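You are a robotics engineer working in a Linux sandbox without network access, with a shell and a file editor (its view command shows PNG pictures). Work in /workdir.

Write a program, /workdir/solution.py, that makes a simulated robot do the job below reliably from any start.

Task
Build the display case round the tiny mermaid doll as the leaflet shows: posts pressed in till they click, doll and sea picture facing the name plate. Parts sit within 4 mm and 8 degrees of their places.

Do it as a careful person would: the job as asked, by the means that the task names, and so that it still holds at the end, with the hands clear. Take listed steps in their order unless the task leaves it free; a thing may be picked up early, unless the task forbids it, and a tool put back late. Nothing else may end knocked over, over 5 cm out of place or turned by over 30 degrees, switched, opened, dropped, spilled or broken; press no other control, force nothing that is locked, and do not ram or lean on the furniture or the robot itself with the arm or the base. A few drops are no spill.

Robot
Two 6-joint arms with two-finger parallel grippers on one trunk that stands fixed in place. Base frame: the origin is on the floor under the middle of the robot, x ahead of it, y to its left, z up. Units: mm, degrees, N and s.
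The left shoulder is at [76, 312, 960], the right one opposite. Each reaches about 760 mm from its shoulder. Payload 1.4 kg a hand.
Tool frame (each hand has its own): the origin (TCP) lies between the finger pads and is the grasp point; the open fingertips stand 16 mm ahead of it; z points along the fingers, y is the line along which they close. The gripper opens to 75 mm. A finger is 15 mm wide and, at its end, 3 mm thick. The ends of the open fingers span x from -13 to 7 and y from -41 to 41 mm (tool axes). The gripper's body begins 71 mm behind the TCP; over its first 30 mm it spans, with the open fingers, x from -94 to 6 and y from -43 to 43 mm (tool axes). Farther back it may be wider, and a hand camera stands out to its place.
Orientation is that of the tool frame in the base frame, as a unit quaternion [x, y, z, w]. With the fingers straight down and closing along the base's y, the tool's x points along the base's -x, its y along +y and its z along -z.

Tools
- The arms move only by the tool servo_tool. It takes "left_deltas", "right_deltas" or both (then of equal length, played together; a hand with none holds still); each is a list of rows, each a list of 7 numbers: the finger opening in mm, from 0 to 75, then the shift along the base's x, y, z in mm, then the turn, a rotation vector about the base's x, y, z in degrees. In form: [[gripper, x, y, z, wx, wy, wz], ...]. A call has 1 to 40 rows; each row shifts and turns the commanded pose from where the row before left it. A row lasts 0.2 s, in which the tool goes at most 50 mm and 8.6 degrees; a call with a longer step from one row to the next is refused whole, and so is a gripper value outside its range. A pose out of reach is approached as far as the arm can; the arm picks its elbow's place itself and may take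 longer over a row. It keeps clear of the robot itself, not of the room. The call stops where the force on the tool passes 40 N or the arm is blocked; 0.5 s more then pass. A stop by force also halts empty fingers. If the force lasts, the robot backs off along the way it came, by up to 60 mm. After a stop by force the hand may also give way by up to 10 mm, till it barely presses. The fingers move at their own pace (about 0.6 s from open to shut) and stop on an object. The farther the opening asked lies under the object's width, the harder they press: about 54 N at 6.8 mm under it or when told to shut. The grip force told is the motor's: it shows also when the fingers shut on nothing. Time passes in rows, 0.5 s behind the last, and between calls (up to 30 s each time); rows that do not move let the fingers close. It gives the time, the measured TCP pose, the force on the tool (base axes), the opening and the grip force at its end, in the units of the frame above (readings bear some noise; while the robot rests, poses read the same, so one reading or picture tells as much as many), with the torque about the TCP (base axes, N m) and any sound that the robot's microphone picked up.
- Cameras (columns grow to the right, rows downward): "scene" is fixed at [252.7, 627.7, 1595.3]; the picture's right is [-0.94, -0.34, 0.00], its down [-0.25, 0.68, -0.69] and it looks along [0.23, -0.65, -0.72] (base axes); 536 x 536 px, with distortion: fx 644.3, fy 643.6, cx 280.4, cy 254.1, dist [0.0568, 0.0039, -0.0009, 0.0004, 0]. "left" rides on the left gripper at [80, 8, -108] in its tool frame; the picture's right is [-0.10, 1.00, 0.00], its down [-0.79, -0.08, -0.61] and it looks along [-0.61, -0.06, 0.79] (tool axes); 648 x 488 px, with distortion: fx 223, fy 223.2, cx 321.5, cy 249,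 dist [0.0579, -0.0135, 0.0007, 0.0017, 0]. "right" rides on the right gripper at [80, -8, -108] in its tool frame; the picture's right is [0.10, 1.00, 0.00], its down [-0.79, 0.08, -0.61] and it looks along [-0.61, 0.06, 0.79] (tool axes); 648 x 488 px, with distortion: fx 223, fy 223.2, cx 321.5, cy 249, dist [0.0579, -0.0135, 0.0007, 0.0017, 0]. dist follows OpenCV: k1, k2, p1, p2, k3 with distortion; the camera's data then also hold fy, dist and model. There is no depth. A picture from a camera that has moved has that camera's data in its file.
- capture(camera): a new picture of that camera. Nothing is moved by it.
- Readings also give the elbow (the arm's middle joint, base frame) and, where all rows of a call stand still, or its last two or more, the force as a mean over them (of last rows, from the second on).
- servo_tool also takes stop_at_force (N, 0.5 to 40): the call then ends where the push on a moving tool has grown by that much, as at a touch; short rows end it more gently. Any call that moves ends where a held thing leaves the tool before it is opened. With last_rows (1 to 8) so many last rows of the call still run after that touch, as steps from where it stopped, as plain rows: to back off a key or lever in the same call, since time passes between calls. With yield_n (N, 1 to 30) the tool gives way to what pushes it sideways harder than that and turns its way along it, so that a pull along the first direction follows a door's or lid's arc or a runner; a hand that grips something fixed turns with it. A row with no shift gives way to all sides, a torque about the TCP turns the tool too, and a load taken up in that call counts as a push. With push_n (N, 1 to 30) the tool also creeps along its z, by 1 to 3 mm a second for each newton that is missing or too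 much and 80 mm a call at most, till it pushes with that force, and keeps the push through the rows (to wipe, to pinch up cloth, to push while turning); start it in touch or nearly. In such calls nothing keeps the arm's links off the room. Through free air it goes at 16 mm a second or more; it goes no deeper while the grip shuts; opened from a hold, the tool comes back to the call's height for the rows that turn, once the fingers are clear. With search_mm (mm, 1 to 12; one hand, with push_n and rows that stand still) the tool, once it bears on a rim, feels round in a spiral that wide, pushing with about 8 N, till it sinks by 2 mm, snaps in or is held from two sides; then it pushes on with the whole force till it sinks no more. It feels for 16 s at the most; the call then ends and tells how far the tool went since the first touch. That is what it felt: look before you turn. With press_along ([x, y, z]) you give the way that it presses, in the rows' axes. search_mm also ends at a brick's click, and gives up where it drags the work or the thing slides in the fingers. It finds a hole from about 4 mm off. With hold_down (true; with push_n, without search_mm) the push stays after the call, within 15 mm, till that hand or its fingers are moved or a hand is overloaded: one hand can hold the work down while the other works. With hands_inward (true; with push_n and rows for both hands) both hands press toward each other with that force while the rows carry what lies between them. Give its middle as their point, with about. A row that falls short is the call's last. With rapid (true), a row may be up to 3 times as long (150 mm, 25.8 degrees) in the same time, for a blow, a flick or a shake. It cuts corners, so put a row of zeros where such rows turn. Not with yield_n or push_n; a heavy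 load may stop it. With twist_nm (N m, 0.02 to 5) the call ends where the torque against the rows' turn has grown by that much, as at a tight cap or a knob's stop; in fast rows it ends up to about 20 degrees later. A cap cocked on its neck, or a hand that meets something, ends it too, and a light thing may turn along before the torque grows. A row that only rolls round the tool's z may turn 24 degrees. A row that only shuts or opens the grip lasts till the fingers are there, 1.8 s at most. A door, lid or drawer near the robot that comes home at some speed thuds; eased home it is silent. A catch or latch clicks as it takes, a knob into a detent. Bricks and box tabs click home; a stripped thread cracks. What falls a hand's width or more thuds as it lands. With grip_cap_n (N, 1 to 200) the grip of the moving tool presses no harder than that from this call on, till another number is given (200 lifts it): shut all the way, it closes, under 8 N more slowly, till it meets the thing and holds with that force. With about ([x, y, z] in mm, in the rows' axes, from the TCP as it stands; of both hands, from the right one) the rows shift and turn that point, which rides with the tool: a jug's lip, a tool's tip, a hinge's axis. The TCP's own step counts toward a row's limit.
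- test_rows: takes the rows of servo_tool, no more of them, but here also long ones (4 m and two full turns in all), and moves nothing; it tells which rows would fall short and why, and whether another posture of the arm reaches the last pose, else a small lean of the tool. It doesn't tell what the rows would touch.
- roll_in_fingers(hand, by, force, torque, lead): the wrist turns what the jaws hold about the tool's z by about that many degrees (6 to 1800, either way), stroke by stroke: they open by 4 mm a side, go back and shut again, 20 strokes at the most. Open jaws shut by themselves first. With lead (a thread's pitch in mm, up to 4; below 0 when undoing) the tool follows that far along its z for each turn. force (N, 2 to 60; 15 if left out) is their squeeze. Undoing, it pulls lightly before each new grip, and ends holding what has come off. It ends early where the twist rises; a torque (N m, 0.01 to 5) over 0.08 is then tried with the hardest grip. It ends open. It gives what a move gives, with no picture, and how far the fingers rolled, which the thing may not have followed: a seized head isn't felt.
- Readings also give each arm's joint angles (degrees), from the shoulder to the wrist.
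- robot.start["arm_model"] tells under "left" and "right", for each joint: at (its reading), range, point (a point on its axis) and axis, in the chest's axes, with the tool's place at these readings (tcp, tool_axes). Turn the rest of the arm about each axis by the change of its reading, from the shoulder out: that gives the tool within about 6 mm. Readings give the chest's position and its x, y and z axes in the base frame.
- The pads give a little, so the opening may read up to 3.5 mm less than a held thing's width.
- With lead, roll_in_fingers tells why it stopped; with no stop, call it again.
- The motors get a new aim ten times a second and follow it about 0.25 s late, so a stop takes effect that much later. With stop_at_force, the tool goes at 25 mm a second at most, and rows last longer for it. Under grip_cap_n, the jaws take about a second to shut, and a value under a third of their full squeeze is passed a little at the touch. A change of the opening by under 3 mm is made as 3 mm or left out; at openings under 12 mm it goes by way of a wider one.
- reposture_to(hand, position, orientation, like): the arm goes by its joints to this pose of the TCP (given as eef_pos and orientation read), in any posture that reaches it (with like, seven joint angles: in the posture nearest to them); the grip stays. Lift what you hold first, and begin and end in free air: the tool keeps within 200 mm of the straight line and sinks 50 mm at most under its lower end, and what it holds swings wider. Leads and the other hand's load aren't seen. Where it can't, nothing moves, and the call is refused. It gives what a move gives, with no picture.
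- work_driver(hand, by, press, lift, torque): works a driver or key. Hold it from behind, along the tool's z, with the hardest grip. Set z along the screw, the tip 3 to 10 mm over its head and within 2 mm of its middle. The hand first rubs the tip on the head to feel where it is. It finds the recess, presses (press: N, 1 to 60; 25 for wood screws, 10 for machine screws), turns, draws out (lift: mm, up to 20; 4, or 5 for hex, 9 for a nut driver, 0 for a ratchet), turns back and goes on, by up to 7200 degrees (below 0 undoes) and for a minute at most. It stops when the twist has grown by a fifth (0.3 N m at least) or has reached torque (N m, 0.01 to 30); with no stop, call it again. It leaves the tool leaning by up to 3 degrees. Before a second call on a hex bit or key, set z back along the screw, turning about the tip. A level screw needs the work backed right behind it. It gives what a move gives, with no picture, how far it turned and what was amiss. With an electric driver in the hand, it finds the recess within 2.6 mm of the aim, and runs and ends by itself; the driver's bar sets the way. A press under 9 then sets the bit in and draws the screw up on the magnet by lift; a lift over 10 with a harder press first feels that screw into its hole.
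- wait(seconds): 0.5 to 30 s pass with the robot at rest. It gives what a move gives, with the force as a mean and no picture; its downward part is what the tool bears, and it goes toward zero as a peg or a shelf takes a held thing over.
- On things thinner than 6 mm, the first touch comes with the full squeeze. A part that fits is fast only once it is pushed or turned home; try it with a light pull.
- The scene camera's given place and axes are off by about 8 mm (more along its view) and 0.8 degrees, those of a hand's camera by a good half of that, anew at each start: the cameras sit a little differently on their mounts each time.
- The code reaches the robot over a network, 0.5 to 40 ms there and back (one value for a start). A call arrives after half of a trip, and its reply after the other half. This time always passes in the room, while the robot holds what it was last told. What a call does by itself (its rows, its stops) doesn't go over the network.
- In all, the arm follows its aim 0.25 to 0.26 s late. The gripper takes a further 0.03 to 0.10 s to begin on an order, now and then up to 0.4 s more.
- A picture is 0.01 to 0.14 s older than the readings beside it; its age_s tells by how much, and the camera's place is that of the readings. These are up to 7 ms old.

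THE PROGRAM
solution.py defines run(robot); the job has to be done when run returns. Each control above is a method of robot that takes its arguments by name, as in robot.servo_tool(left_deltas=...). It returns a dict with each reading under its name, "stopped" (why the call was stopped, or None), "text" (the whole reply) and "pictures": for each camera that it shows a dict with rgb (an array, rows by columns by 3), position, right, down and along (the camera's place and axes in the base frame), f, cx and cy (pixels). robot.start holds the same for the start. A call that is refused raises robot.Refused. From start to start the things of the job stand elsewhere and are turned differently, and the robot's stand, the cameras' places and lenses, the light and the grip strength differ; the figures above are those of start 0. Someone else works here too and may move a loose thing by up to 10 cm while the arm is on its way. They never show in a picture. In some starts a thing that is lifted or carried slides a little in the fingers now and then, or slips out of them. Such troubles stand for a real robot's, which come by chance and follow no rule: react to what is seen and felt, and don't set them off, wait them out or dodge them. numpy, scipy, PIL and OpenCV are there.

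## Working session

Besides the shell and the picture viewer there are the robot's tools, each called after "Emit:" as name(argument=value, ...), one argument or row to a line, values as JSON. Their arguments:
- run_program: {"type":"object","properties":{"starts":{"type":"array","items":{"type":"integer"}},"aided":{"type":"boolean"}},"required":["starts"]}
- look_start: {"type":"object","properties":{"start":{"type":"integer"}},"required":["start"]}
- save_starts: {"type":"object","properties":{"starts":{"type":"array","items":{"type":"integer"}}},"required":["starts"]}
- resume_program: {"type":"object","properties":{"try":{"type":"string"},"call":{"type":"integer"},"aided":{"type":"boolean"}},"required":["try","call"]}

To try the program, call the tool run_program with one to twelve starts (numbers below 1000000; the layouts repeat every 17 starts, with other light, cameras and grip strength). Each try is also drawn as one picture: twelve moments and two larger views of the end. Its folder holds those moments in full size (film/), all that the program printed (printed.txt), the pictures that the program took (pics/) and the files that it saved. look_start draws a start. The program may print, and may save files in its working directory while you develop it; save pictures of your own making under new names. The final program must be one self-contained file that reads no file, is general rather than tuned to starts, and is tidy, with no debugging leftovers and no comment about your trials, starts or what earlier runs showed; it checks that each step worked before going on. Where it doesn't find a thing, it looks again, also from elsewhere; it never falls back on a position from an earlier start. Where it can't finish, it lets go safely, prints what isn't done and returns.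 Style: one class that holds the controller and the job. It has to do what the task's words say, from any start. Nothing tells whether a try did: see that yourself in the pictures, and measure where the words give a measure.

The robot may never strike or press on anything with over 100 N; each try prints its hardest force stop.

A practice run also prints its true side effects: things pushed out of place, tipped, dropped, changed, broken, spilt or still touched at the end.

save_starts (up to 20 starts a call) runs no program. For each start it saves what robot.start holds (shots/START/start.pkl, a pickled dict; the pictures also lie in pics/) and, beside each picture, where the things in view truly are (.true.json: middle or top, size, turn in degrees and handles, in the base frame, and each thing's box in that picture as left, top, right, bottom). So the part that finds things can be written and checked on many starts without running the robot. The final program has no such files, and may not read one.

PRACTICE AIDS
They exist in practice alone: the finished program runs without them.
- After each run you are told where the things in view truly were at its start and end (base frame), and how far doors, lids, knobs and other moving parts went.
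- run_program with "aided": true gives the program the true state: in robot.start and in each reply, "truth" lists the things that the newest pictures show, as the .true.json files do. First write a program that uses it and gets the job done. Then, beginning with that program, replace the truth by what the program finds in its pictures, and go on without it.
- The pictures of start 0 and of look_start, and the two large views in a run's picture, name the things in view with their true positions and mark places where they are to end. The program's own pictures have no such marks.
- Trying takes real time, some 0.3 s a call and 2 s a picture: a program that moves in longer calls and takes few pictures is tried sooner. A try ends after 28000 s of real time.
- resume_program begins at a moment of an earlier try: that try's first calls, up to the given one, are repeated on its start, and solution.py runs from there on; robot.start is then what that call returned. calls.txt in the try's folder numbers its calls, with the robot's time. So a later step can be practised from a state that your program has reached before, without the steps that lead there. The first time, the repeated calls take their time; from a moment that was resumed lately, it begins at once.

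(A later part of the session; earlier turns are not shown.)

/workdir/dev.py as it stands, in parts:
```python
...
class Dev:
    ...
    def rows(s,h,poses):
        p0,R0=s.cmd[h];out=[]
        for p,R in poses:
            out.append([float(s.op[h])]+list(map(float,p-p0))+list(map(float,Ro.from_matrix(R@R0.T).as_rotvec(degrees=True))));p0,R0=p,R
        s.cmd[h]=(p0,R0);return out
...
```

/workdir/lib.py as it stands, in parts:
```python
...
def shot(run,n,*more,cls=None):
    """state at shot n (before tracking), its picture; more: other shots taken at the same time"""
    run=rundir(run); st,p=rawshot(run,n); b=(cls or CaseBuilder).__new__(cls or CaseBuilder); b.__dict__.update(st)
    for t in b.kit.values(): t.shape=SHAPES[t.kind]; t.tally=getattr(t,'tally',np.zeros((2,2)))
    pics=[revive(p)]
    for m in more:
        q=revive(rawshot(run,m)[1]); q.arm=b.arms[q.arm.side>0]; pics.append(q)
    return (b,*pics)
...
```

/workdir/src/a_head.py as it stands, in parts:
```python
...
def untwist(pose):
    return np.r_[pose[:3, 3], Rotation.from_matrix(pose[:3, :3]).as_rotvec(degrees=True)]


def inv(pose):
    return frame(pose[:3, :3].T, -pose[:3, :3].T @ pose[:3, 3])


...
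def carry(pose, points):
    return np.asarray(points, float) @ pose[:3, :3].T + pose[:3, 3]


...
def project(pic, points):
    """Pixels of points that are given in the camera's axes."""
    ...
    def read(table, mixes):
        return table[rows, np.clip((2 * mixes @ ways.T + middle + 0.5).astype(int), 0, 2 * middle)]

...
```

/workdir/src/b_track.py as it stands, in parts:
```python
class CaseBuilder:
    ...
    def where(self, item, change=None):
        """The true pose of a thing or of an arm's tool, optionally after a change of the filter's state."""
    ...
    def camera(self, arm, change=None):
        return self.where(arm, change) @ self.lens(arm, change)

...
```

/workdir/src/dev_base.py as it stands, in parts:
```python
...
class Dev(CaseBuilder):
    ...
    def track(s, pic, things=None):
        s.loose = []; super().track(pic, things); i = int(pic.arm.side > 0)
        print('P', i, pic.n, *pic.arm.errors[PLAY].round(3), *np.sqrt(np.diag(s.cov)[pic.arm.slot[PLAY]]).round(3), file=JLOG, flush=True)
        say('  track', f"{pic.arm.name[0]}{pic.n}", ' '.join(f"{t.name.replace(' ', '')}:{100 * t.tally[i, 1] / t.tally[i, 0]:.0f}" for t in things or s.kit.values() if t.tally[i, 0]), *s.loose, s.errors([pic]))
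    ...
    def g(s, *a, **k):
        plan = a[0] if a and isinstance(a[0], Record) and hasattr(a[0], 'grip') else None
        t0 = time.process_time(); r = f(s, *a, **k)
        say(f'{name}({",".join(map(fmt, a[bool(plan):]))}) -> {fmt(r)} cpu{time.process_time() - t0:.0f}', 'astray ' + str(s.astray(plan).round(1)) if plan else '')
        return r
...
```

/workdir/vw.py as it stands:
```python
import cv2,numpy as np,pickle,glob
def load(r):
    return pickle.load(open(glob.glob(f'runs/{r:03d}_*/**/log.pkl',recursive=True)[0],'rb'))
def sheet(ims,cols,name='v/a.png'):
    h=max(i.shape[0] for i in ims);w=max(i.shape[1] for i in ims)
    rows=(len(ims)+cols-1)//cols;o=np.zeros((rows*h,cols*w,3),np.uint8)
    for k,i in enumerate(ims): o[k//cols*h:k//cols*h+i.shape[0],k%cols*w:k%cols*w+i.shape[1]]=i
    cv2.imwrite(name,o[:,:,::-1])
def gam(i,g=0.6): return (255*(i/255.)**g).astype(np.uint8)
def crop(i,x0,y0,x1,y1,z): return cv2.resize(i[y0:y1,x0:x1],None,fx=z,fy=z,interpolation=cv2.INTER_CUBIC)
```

View /workdir/v/a.png

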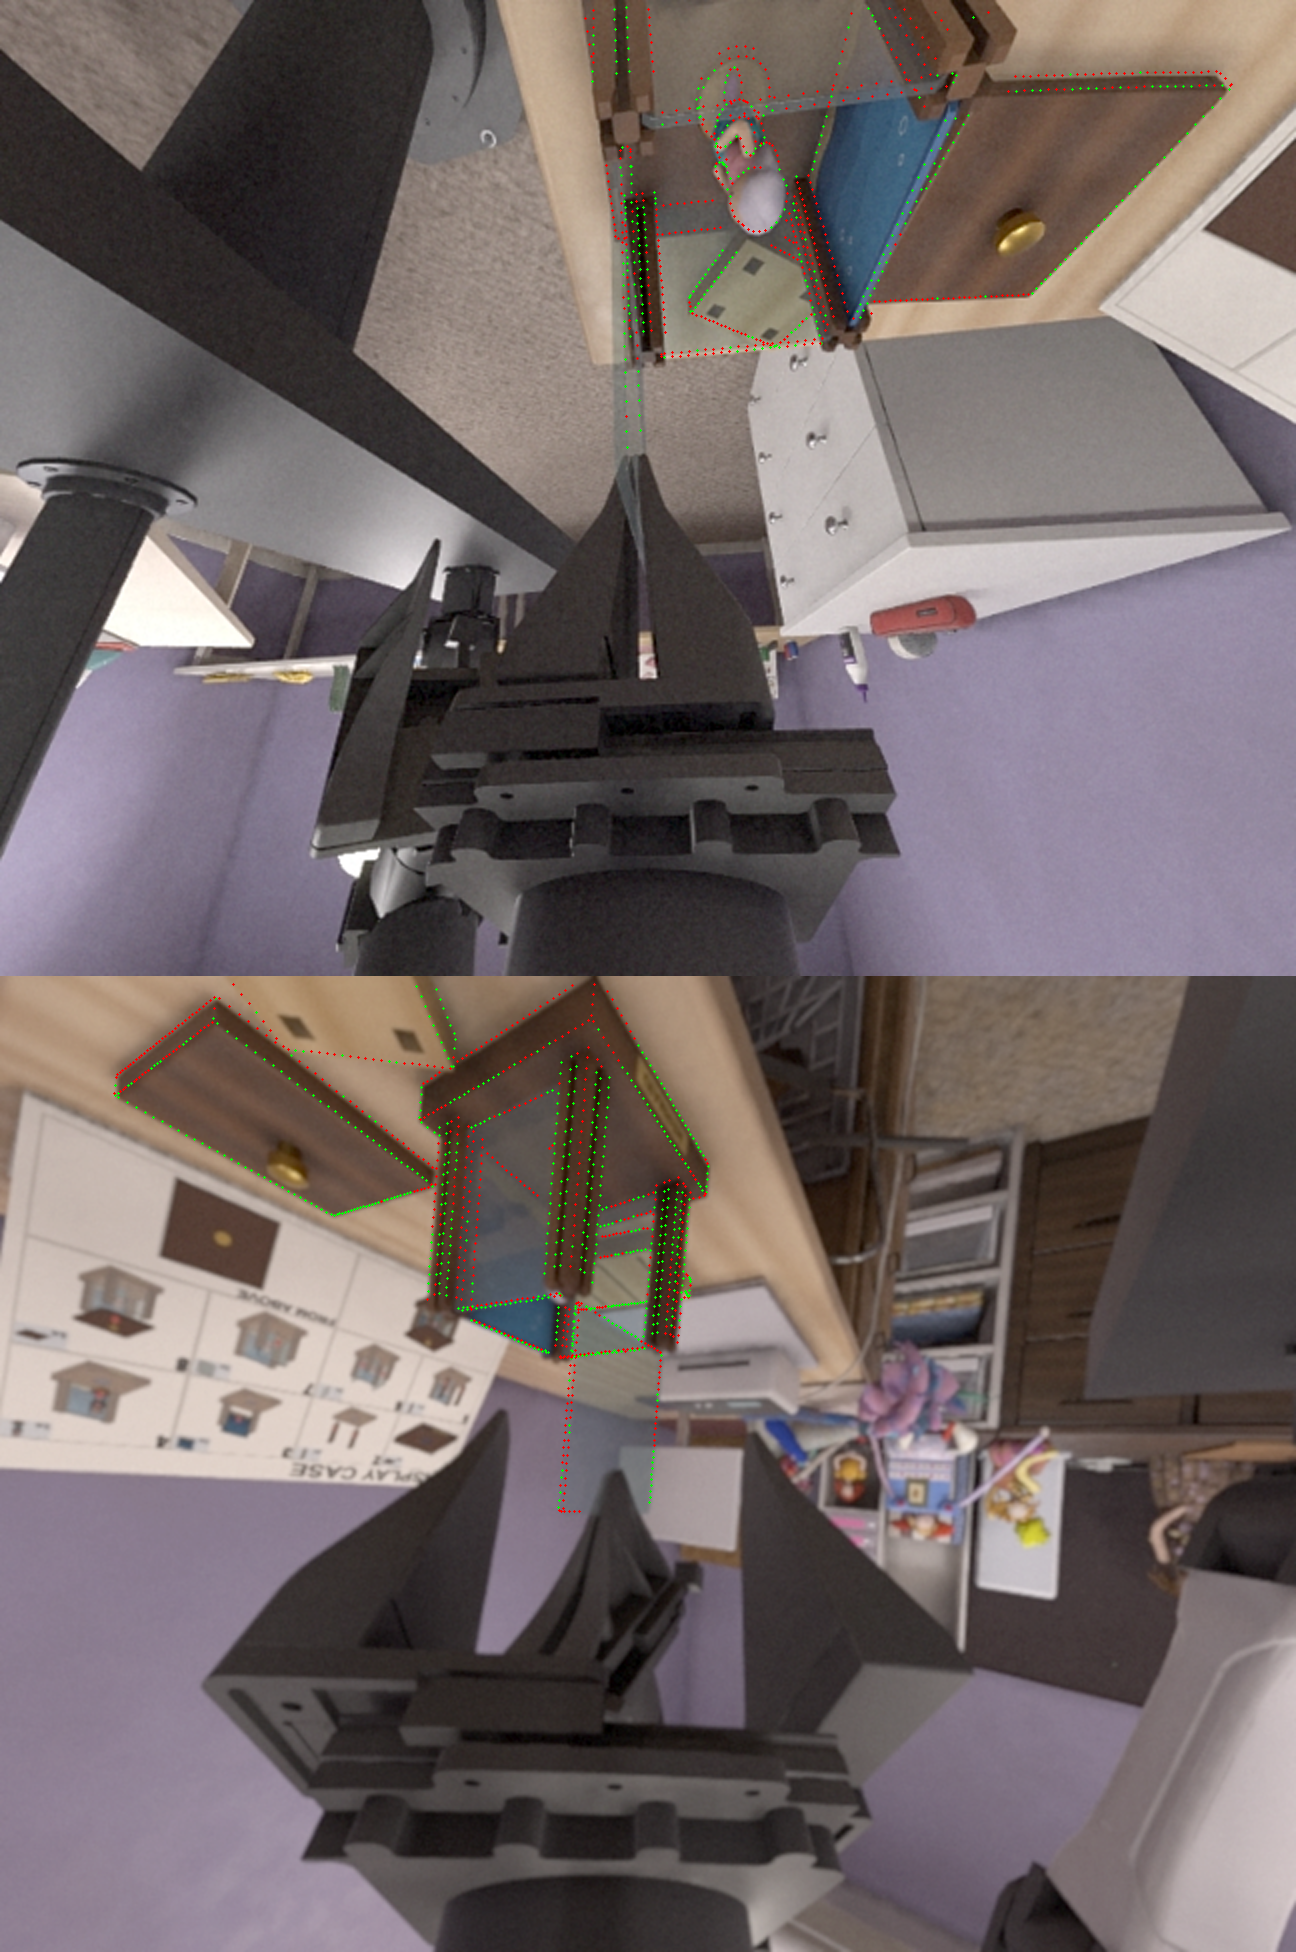

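```bash
cd /workdir && cat > t16.py <<'E'
import numpy as np,glob,sys
np.set_printoptions(precision=2,suppress=True,linewidth=160)
for d in sorted(glob.glob(f'runs/{sys.argv[1]}*')):
    last=None; B=np.array([.05,.1,.2,.4])[:,None]; st=np.zeros((4,12)); rows=[[],[]]; moved=[1,1]
    for l in open(d+'/joints.txt'):
        w=l.split()
        if w[0]=='J':
            q=np.array(w[2:],float)
            if last is not None: st=np.clip(st+(q-last),-B,B)
            last=q; moved[w[1]=='r']=1
        elif last is not None:
            i=int(w[1]); p=np.array(w[3:],float)
            if moved[i]: rows[i].append(np.r_[p,(st/B)[:,6*i:6*i+6].ravel()]); moved[i]=0
    for i in (0,1):
        R=np.array(rows[i]); print(d[-8:],i,len(R),'rms',np.sqrt((R[:,:6]**2).mean(0)),'sd',R[:,6:12].mean(0),'corr',np.array([np.corrcoef(R[:,j],R[:,12+6+j])[0,1] for j in range(6)]),'slope',np.array([np.polyfit(R[:,12+6+j],R[:,j],1)[0] for j in range(6)]))
E
python3 t16.py 020
```

```text
_start18 0 12 rms [0.13 0.04 0.08 0.08 0.11 0.05] sd [0.09 0.05 0.07 0.07 0.08 0.05] corr [-0.53  0.01  0.18  0.26 -0.39  0.46] slope [-0.07  0.    0.01  0.02 -0.04  0.02]
_start18 1 17 rms [0.12 0.07 0.04 0.03 0.11 0.05] sd [0.08 0.05 0.06 0.06 0.08 0.05] corr [-0.73 -0.45 -0.05  0.07 -0.2  -0.02] slope [-0.09 -0.03 -0.    0.   -0.02 -0.  ]
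_start19 0 123 rms [0.14 0.04 0.05 0.05 0.09 0.04] sd [0.06 0.04 0.05 0.06 0.06 0.05] corr [-0.77 -0.59 -0.35 -0.09  0.19 -0.3 ] slope [-0.12 -0.03 -0.02 -0.01  0.02 -0.02]
_start19 1 9 rms [0.13 0.06 0.06 0.04 0.1  0.07] sd [0.11 0.05 0.07 0.07 0.09 0.05] corr [ 0.44 -0.61  0.33  0.26  0.26 -0.47] slope [ 0.05 -0.03  0.02  0.01  0.03 -0.03]
_start20 0 105 rms [0.15 0.07 0.07 0.1  0.11 0.05] sd [0.06 0.04 0.06 0.06 0.06 0.05] corr [-0.63 -0.65  0.16  0.36  0.13 -0.75] slope [-0.08 -0.05  0.01  0.04  0.01 -0.04]
_start20 1 102 rms [0.1  0.04 0.05 0.04 0.06 0.03] sd [0.06 0.04 0.06 0.06 0.06 0.05] corr [-0.79 -0.49 -0.01 -0.26 -0.22 -0.24] slope [-0.09 -0.02 -0.   -0.01 -0.02 -0.01]
_start21 0 295 rms [0.1  0.05 0.05 0.04 0.09 0.02] sd [0.07 0.04 0.06 0.06 0.06 0.05] corr [-0.55 -0.44 -0.04 -0.31 -0.21 -0.2 ] slope [-0.06 -0.02 -0.   -0.01 -0.02 -0.01]
_start21 1 69 rms [0.1  0.06 0.05 0.04 0.06 0.04] sd [0.09 0.05 0.06 0.07 0.08 0.05] corr [-0.69 -0.32 -0.07 -0.06 -0.05 -0.48] slope [-0.08 -0.02 -0.   -0.   -0.   -0.02]
```

```bash
cd /workdir && cat >> t16.py <<'E'
        for j in (0,1,5): print('    j',j+1,np.array([np.corrcoef(R[:,j],R[:,12+6*k+j])[0,1] for k in range(4)]),end='')
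        print()
E
python3 t16.py 020 | grep -v rms; grep -h "^seat_post" runs/020*/log.txt | cut -c1-100
```

```text
    j 1 [-0.34 -0.53 -0.43 -0.2 ]    j 2 [ 0.13  0.01 -0.05 -0.08]    j 6 [0.24 0.46 0.58 0.64]
    j 1 [-0.6  -0.73 -0.78 -0.64]    j 2 [-0.3  -0.45 -0.39 -0.22]    j 6 [-0.19 -0.02  0.09  0.22]
    j 1 [-0.67 -0.77 -0.84 -0.7 ]    j 2 [-0.56 -0.59 -0.45 -0.35]    j 6 [-0.26 -0.3  -0.25 -0.26]
    j 1 [0.44 0.44 0.44 0.44]    j 2 [-0.61 -0.61 -0.61 -0.61]    j 6 [-0.47 -0.47 -0.47 -0.47]
    j 1 [-0.58 -0.63 -0.6  -0.48]    j 2 [-0.61 -0.65 -0.68 -0.69]    j 6 [-0.69 -0.75 -0.72 -0.7 ]
    j 1 [-0.68 -0.79 -0.8  -0.63]    j 2 [-0.49 -0.49 -0.43 -0.37]    j 6 [-0.3  -0.24 -0.17 -0.17]
    j 1 [-0.46 -0.55 -0.55 -0.34]    j 2 [-0.42 -0.44 -0.34 -0.29]    j 6 [-0.29 -0.2  -0.12  0.02]
    j 1 [-0.61 -0.69 -0.67 -0.54]    j 2 [-0.37 -0.32 -0.21 -0.08]    j 6 [-0.44 -0.48 -0.54 -0.5 ]
seat_post() -> True cpu0 astray [-0.1 -1.2  0.5 -0.1 -0.4  0.3]
seat_post() -> False cpu0 astray [-1.6 -2.2 11.5 -0.5  0.6 -0.1]
seat_post() -> True cpu0 astray [ 1.5 -2.   1.3 -0.2  0.1  0.1]
seat_post() -> True cpu0 astray [ 0.1  0.5  1.  -0.   0.  -0.1]
seat_post() -> True cpu0 astray [-0.7 -0.7  0.6  0.   0.2 -0. ]
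seat_post() -> True cpu0 astray [-0.7  0.9  0.3  0.3  0.  -0.1]
seat_post() -> True cpu0 astray [-0.7 -1.1 -0.8 -0.1  0.2 -0.4]
seat_post() -> True cpu0 astray [ 0.6 -0.4 -0.3  0.2 -0.1 -0.1]
seat_post() -> True cpu0 astray [-0.7 -0.1  0.5 -0.1  0.2  0. ]
seat_post() -> True cpu0 astray [ 0.7 -0.   0.9  0.1 -0.2 -0. ]
seat_post() -> True cpu0 astray [-0.   0.   1.5 -0.   0.   0.1]
seat_post() -> False cpu0 astray [-0.6 -2.5 11.5 -0.3  0.2  0.2]
seat_post() -> True cpu0 astray [-0.9 -0.7  0.6 -0.1 -0.   0. ]
seat_post() -> False cpu0 astray [ 1.3 -2.  10.7 -0.5 -0.3 -0. ]
seat_post() -> True cpu0 astray [-0.  -0.9 -0.3 -0.1 -0.1  0. ]
seat_post() -> True cpu0 astray [-0.9 -1.4  2.3 -0.2  0.1 -0.1]
seat_post() -> False cpu0 astray [ 2.  -1.8 10.9 -0.2 -0.4 -0.1]
seat_post() -> True cpu0 astray [-1.1 -0.2  0.1  0.   0.3  0. ]
```

```bash
cd /workdir && for r in 19 20; do awk '/===== left pane/,/===== lid/' runs/020_start$r/log.txt | grep -B2 '^align' | grep track | sed 's/post[0-9]:[0-9]* //g' | cut -c1-120; done; cat > t17.py <<'E'
from lib import *
ims=[]
for run,n in eval(sys.argv[1]):
    b,pic=shot(run,n); b.track(pic); held=[a.held for a in b.arms if a.held][0]
    c=project(pic,carry(inv(b.camera(pic.arm))@b.where(held),[(0,0,40)]))[0].astype(int); x,y=np.clip(c[0]-80,0,488),np.clip(c[1]-80,0,328)
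    ims.append(cv2.resize(gam(pic.rgb,.8)[y:y+160,x:x+160],None,fx=3,fy=3,interpolation=cv2.INTER_CUBIC))
sheet(ims,3)
E
```

```text
(no output)
```

```bash
cd /workdir && for r in 19 20; do awk '/===== sea back/,/===== lid/' runs/020_start$r/log.txt | grep -v '^   #' | grep -B2 '^align\|^lift' | grep  'track\|^lift' | sed 's/post[0-9]:[0-9]* //g' | cut -c1-100 | grep -v "^lift"; done
```

```text
  track l46 plinth:92 doll:94 lid:100 rack:67 block:79 pane0:70 pane1:75 pane2:82 backdrop:100 
  track r47 plinth:98 doll:52 lid:100 rack:92 block:81 pane0:63 pane1:72 pane2:71 backdrop:92 
  track l52 plinth:96 doll:88 lid:98 block:94 backdrop:98 
  track r53 plinth:97 doll:55 lid:100 rack:88 block:79 pane0:77 pane1:75 pane2:71 backdrop:88 LOOSE:
  track l71 plinth:76 doll:84 lid:100 block:98 backdrop:94 
  track r72 
  track l77 plinth:92 doll:87 lid:100 rack:91 block:85 pane0:62 pane1:61 pane2:61 backdrop:71 
  track r78 
  track l88 plinth:76 doll:57 lid:98 block:80 backdrop:100 
  track r89 plinth:95 doll:90 lid:97 rack:75 block:83 pane0:78 pane1:81 pane2:83 backdrop:65 
  track l94 plinth:96 doll:82 lid:100 pane0:70 pane1:93 backdrop:100 
  track r95 plinth:87 doll:84 lid:96 rack:82 block:81 pane0:86 pane1:97 pane2:74 backdrop:59 
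  track l103 lid:99 block:96 
  track r104 plinth:89 doll:89 lid:79 rack:81 block:88 pane0:80 pane1:94 pane2:80 backdrop:56 
  track l113 plinth:97 doll:76 block:93 backdrop:96 
  track r114 plinth:86 doll:93 lid:80 rack:74 block:85 pane0:81 pane1:87 pane2:86 
  track l122 plinth:77 doll:88 lid:100 rack:76 block:87 pane0:78 pane1:90 pane2:76 backdrop:86 
  track r123 plinth:86 doll:89 lid:80 rack:78 block:84 pane0:75 pane1:95 pane2:89 
  track l132 plinth:94 doll:88 lid:92 rack:72 block:91 pane0:63 pane1:62 pane2:83 backdrop:96 
  track r133 plinth:73 doll:84 lid:88 rack:80 block:82 pane0:80 pane1:87 pane2:62 
  track l151 plinth:93 doll:70 lid:94 rack:77 block:87 pane0:88 pane1:78 pane2:59 backdrop:71 
  track r152 plinth:83 doll:82 lid:89 block:82 pane0:80 pane1:67 pane2:88 backdrop:90 
  track l157 plinth:91 doll:86 lid:100 rack:86 block:96 pane0:73 pane1:87 pane2:82 backdrop:100 
  track r158 plinth:80 doll:89 lid:92 block:77 pane0:68 pane1:83 pane2:90 backdrop:98 
  track l203 plinth:84 doll:70 lid:99 rack:81 block:86 pane0:61 pane1:38 pane2:62 backdrop:53 
  track r204 plinth:83 doll:91 lid:100 rack:87 block:89 pane0:64 pane1:83 pane2:73 backdrop:100 
  track l209 plinth:95 doll:86 lid:97 block:80 pane0:66 pane1:71 pane2:90 backdrop:97 
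  track r210 plinth:78 doll:91 lid:100 rack:88 block:86 pane0:87 pane1:84 pane2:73 backdrop:97 
  track r91 rack:91 pane0:63 pane1:56 pane2:79 backdrop:96 
  track l90 plinth:93 doll:87 lid:96 rack:44 block:89 pane0:70 pane1:74 pane2:71 backdrop:87 
  track r97 plinth:100 rack:95 pane0:54 pane1:59 pane2:92 backdrop:96 
  track l96 plinth:96 doll:82 lid:92 rack:39 block:93 pane0:67 pane1:79 pane2:68 backdrop:89 
  track r111 plinth:100 rack:91 pane0:71 pane1:57 pane2:90 backdrop:94 
  track l110 plinth:95 doll:83 lid:93 rack:40 block:87 pane0:70 pane1:81 pane2:71 backdrop:80 
  track r125 plinth:100 rack:95 pane0:59 pane1:63 pane2:91 backdrop:90 
  track l124 plinth:97 lid:100 rack:90 block:82 pane0:80 pane1:66 pane2:65 backdrop:96 LOOSE:post 0[
  track r144 plinth:98 doll:84 lid:100 rack:94 block:86 pane0:55 pane1:94 pane2:83 backdrop:77 
  track l143 plinth:97 lid:92 rack:85 block:93 pane1:84 pane2:81 backdrop:100 
  track r150 plinth:96 doll:77 rack:91 block:100 pane0:61 pane1:72 pane2:60 backdrop:91 
  track l149 plinth:97 doll:87 lid:93 rack:91 block:88 pane1:89 pane2:84 backdrop:100 
  track r161 plinth:94 doll:86 lid:95 rack:93 block:65 pane0:71 pane1:58 pane2:73 
  track l160 plinth:85 doll:86 lid:60 rack:83 block:100 pane0:70 pane1:65 pane2:81 backdrop:85 
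  track r171 plinth:93 doll:72 rack:99 pane0:71 pane1:100 pane2:81 backdrop:100 
  track l170 plinth:82 doll:77 lid:71 rack:86 block:100 pane0:74 pane1:70 pane2:79 backdrop:81 
  track r180 plinth:89 lid:100 rack:97 block:97 backdrop:91 
  track l179 plinth:79 doll:82 lid:67 rack:83 block:97 pane0:68 pane1:65 pane2:76 backdrop:90 
  track r186 plinth:94 doll:84 lid:100 rack:87 block:85 pane0:90 pane1:71 pane2:63 
  track l185 plinth:74 doll:88 lid:77 rack:83 block:100 pane0:67 pane1:74 pane2:71 backdrop:88 
  track l194 plinth:91 doll:92 lid:98 rack:94 block:77 pane0:68 pane1:88 pane2:91 backdrop:91 
  track r195 plinth:90 doll:83 rack:91 pane0:67 pane1:73 pane2:79 backdrop:86 
  track l204 plinth:94 doll:85 lid:99 rack:88 block:92 pane1:81 pane2:63 backdrop:96 
  track r205 plinth:90 doll:84 rack:91 pane0:61 pane1:87 pane2:71 backdrop:77 
  track r224 rack:94 pane0:64 pane2:90 
  track l223 plinth:90 doll:85 lid:87 block:92 pane1:97 pane2:86 backdrop:65 
  track r232 plinth:95 doll:88 lid:100 rack:95 block:81 pane1:92 pane2:84 backdrop:98 
  track l231 plinth:89 doll:100 lid:84 block:90 pane1:81 pane2:76 backdrop:61 
  track l331 plinth:84 doll:79 lid:99 rack:82 block:97 pane0:85 pane1:47 pane2:46 backdrop:79 
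  track r332 plinth:72 doll:67 lid:98 rack:85 block:91 pane0:58 pane1:98 pane2:80 backdrop:80 LOOSE:
  track l339 plinth:88 doll:85 lid:99 block:80 pane0:77 pane1:95 pane2:75 backdrop:87 LOOSE:block[-2
  track r340 plinth:88 lid:97 rack:94 block:91 pane0:60 pane1:96 pane2:94 backdrop:77 LOOSE:plinth[-
```

```bash
cd /workdir && python3 t17.py "[('020_start19',n) for n in (133,158,210)]+[('020_start20',n) for n in (205,231,340)]+[('020_start21',n) for n in (328,346,600)]"
```

```text
Traceback (most recent call last):
  File "/workdir/t17.py", line 4, in <module>
    b,pic=shot(run,n); b.track(pic); held=[a.held for a in b.arms if a.held][0]
                                          ~~~~~~~~~~~~~~~~~~~~~~~~~~~~~~~~~~^^^
IndexError: list index out of range
```

View /workdir/v/a.png

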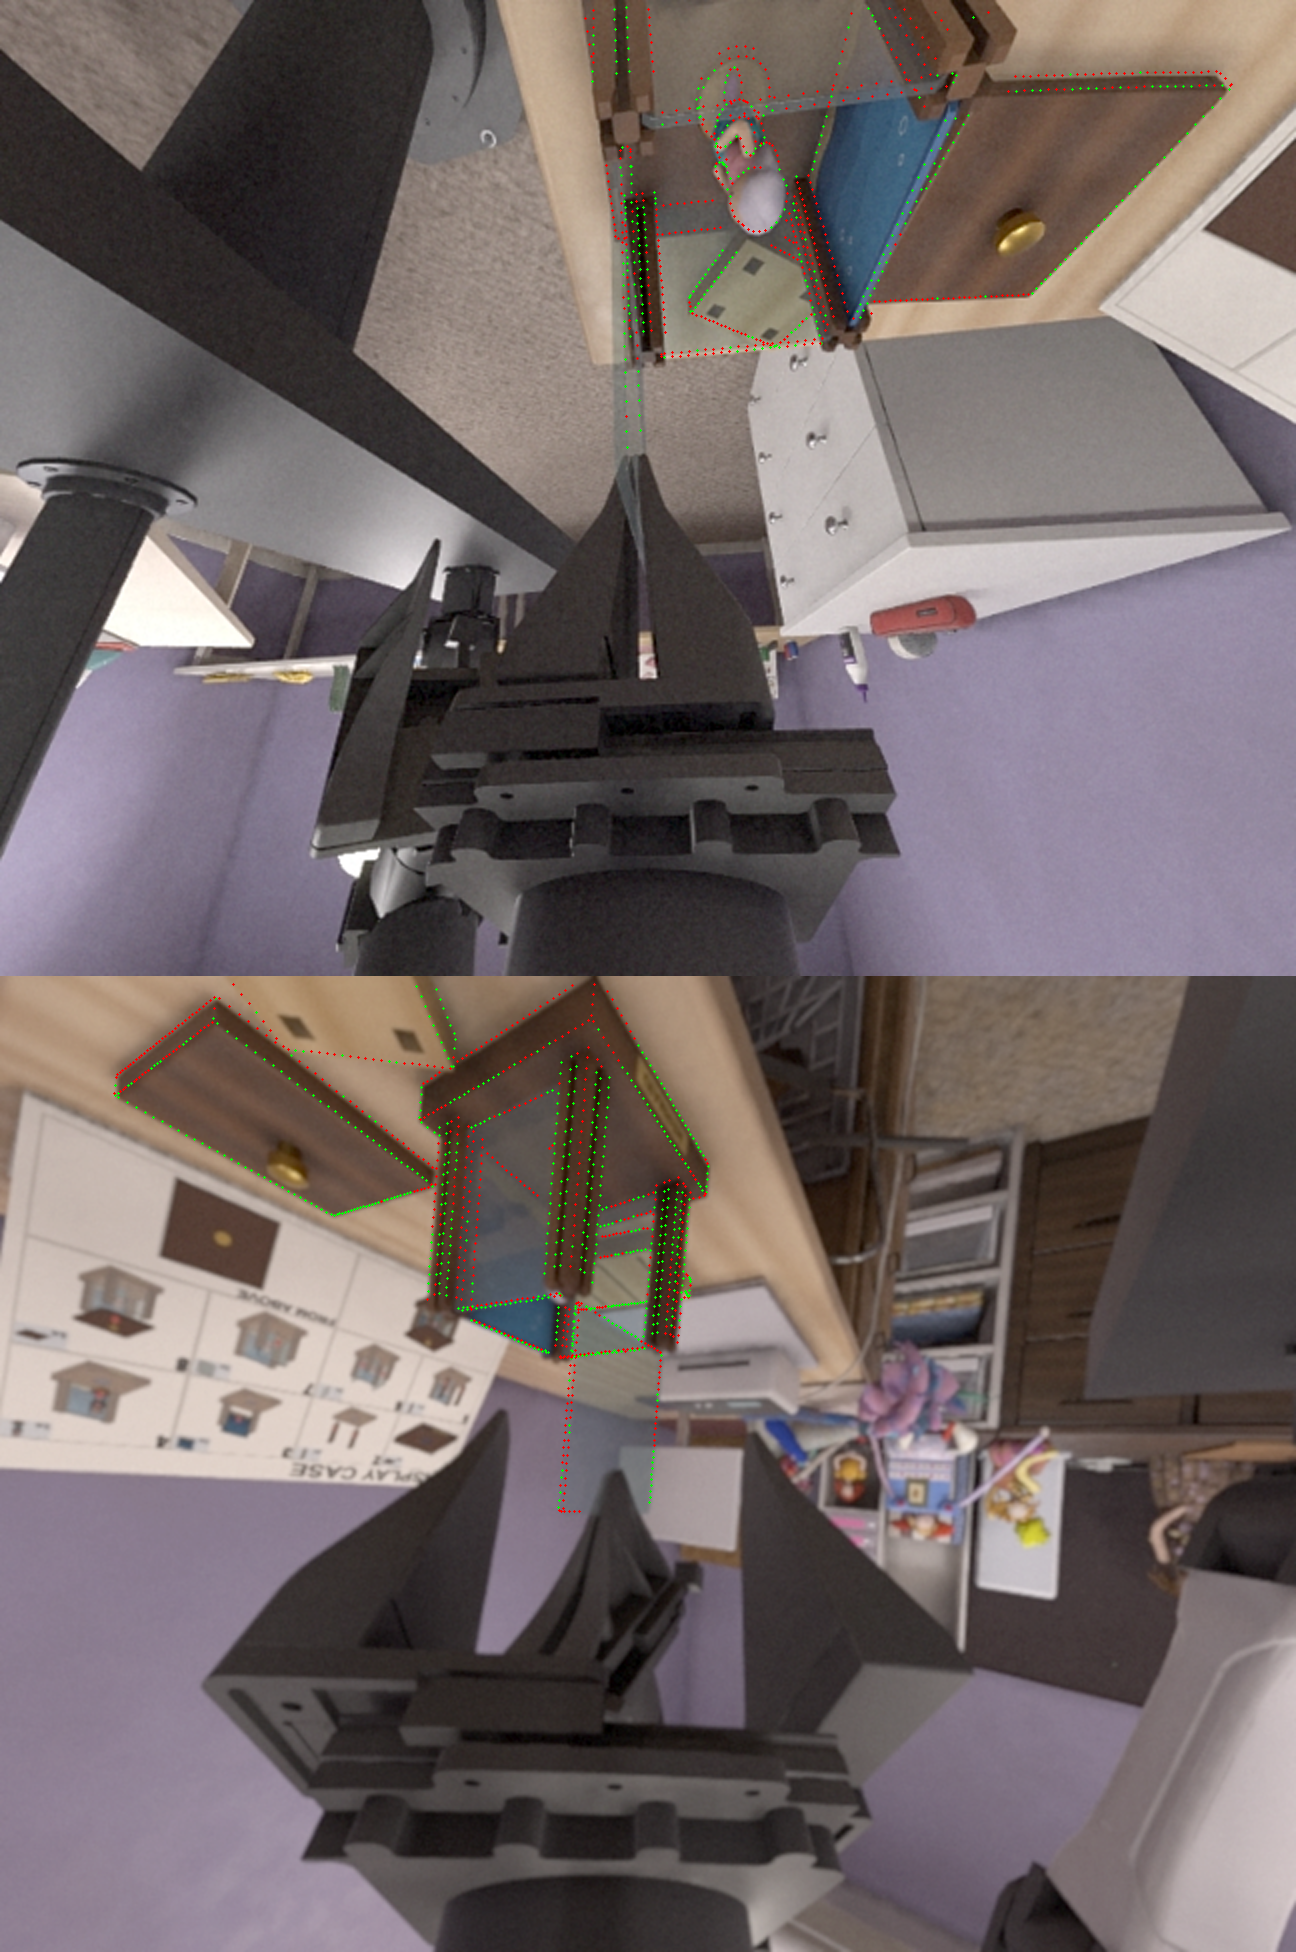

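```bash
cd /workdir && python3 t17.py "[('020_start19',n) for n in (152,158,210)]+[('020_start20',n) for n in (205,231,340)]+[('020_start21',n) for n in (328,346,352)]"
```

```text
(no output)
```

View /workdir/v/a.png

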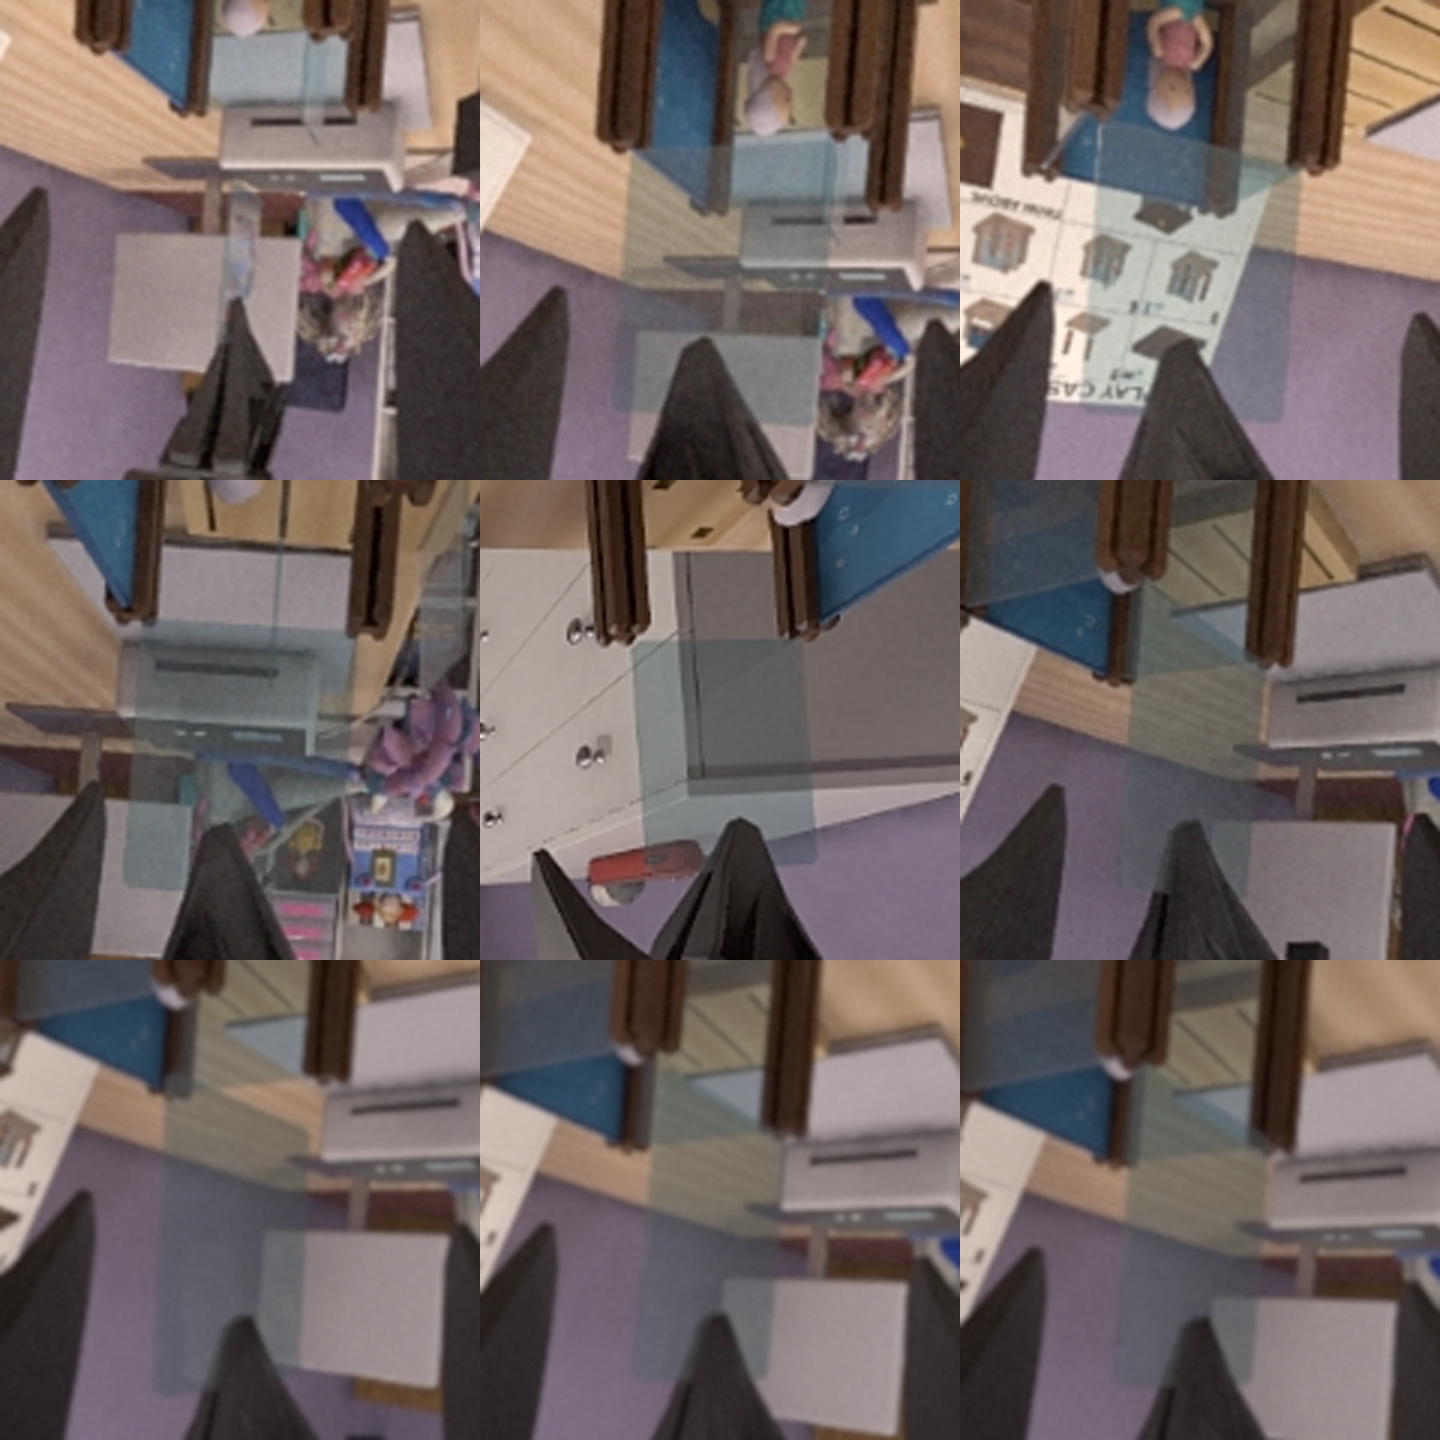

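```bash
cd /workdir && cat > t18.py <<'E'
from lib import *
for run in sorted(glob.glob(f'runs/{sys.argv[1]}*')):
    last=None; out=[]
    for f in sorted(glob.glob(run+'/shot*.pkl'))[:330]:
        st,p=pickle.loads(zlib.decompress(open(f,'rb').read())); a=[a for a in st['arms'] if a.held]
        if a:
            t=a[0].held; P=t.pose; g=inv(P)
            k=np.abs(P[1,:2]).argmax(); n=P[:3,k]*np.sign(P[1,k])
            cur=(t.name,a[0].name[0],round(float(g[k,3]*np.sign(P[1,k])),1),np.degrees([n[2],n[0]]).round(1),a[0].width)
            if last is None: first=cur; P0=P
            last=cur; P1=P
        elif last:
            print(run[-8:],first[:2],first[2:4],'->',last[2:],'moved',untwist(P1@inv(P0)).round(1)); last=None
E
python3 t18.py 020
```

```text
_start18 ('post 3', 'l') (-0.2, array([-1. ,  0.2])) -> (-0.1, array([-1., -0.]), 17.2) moved [-1.2 -0.2 -1.2  0.1  0.5  0.2]
_start18 ('post 1', 'r') (0.2, array([-0.5, -0.6])) -> (0.4, array([-0.2, -0.6]), 17.2) moved [-0.2 -0.1 -1.6  0.3  0.5  0. ]
_start19 ('post 3', 'l') (-0.3, array([0.3, 0.3])) -> (-0.4, array([-0.1,  0.6]), 17.2) moved [-0.7  0.1 -1.  -0.4  0.4 -0.4]
_start19 ('post 1', 'l') (-0.2, array([ 0.7, -0.7])) -> (-0.2, array([ 0.7, -0.8]), 17.2) moved [-0.9 -0.  -1.2  0.   0.3  0.2]
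_start19 ('backdrop', 'l') (-0.5, array([-0.3,  0.1])) -> (0.0, array([ 0.3, -0.6]), 2.1) moved [-0.8 -0.6 -0.7  0.6  0.3  0.7]
_start19 ('doll', 'l') (-0.4, array([1. , 0.5])) -> (-0.7, array([1. , 0.9]), 23.8) moved [ 0.3  0.2 -0.3  0.  -0.2 -0.4]
_start19 ('post 2', 'l') (-0.2, array([-0.5,  0.6])) -> (-0.2, array([-0.7,  0.7]), 17.3) moved [-0.1 -0.  -0.6 -0.2  0.1 -0.1]
_start19 ('post 0', 'l') (-0.3, array([ 0.2, -0. ])) -> (-0.2, array([ 0.4, -0.6]), 17.2) moved [ 0.4 -0.  -0.5  0.2 -0.2  0.5]
_start19 ('pane 2', 'l') (-0.4, array([-0.4, -0.2])) -> (-0.5, array([0.1, 0.1]), 2.1) moved [-0.3  0.1 -0.3  0.5  0.5 -0.4]
_start19 ('pane 1', 'l') (-0.4, array([-0.1,  0.1])) -> (-0.1, array([ 0.3, -0.4]), 2.1) moved [ 0.4 -0.3 -0.1  0.4  0.7  0.5]
_start19 ('pane 0', 'l') (-0.3, array([-0.2, -0.3])) -> (-0.4, array([-0. , -0.1]), 2.1) moved [-0.7  0.1  0.8  0.2  0.4 -0.1]
_start19 ('lid', 'l') (1.6, array([ 17.2, -36.5])) -> (1.6, array([ 17.2, -36.5]), 21.9) moved [ 0.1 -0.1  0.1 -0.   0.   0.1]
_start20 ('post 3', 'r') (-0.2, array([-0.3, -0.3])) -> (0.0, array([-0.5, -0.3]), 17.3) moved [-0.7 -0.2  0.1 -0.2  0.1 -0. ]
_start20 ('post 1', 'r') (-0.1, array([ 0.5, -0. ])) -> (-0.1, array([ 0.6, -0.3]), 17.3) moved [-0.2 -0.  -0.5  0.1  0.   0.3]
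_start20 ('backdrop', 'r') (0.0, array([-0.1,  0.1])) -> (0.0, array([-0.1,  0.2]), 2.0) moved [-0.4 -0.  -0.5 -0.   0.5 -0.1]
_start20 ('doll', 'r') (0.2, array([  6.9, -39.6])) -> (0.2, array([  6.8, -39.5]), 23.5) moved [-0.1 -0.   0.1 -0.2  0.1 -0.1]
_start20 ('post 2', 'r') (-1.0, array([-0.3, -0.3])) -> (-0.1, array([-0.5,  0.3]), 17.3) moved [ 0.5 -0.9  1.1 -0.2 -0.3 -0.5]
_start20 ('post 0', 'r') (-0.1, array([0.1, 0.3])) -> (-0.0, array([0.2, 0.2]), 17.3) moved [-0.2 -0.  -1.2  0.   0.   0.1]
_start20 ('pane 1', 'l') (-0.1, array([-0.2,  0.2])) -> (-0.2, array([-0.1,  0.3]), 2.0) moved [ 0.2  0.1 -0.   0.1  0.1 -0.2]
_start20 ('pane 2', 'r') (-0.1, array([0. , 0.1])) -> (0.1, array([-0.1, -0.1]), 2.0) moved [ 0.8 -0.2 -0.6 -0.1  0.1  0.2]
_start21 ('post 2', 'l') (-0.1, array([ 0.7, -1.3])) -> (0.3, array([ 1. , -2.2]), 17.1) moved [-1.6 -0.4 -1.2  0.3  0.1  0.9]
_start21 ('post 1', 'r') (-0.2, array([0.3, 0.9])) -> (0.1, array([-0.1,  0.3]), 17.1) moved [ 2.2 -0.3  0.8 -0.5 -0.1  0.6]
_start21 ('backdrop', 'l') (-0.1, array([-0.1,  0. ])) -> (0.1, array([-0.2, -0.4]), 1.9) moved [-0.3 -0.2 -0.2 -0.1  0.1  0.5]
_start21 ('doll', 'l') (-0.3, array([0.5, 0.4])) -> (-0.2, array([0.5, 0.4]), 24.3) moved [-0.1 -0.  -0.5 -0.   0.4  0. ]
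_start21 ('post 3', 'l') (-0.1, array([0.9, 0.2])) -> (0.3, array([ 0.5, -1.5]), 16.7) moved [ 3.1 -0.4  3.7 -0.3 -3.4  1.6]
_start21 ('post 0', 'r') (0.4, array([-0.1, -0.5])) -> (0.3, array([-0.3, -0. ]), 17.1) moved [-0.3  0.1 -1.  -0.3  0.3 -0.5]
_start21 ('pane 2', 'l') (-0.0, array([ 0. , -0.4])) -> (-0.0, array([-0.1, -0.1]), 2.3) moved [ 0.9  0.   0.6 -0.1 -0.3 -0.3]
_start21 ('pane 1', 'l') (0.1, array([ 0.1, -0.2])) -> (0.2, array([-0.2, -0.2]), 1.9) moved [ 1.2 -0.1  2.5 -0.3 -0.5 -0. ]
```

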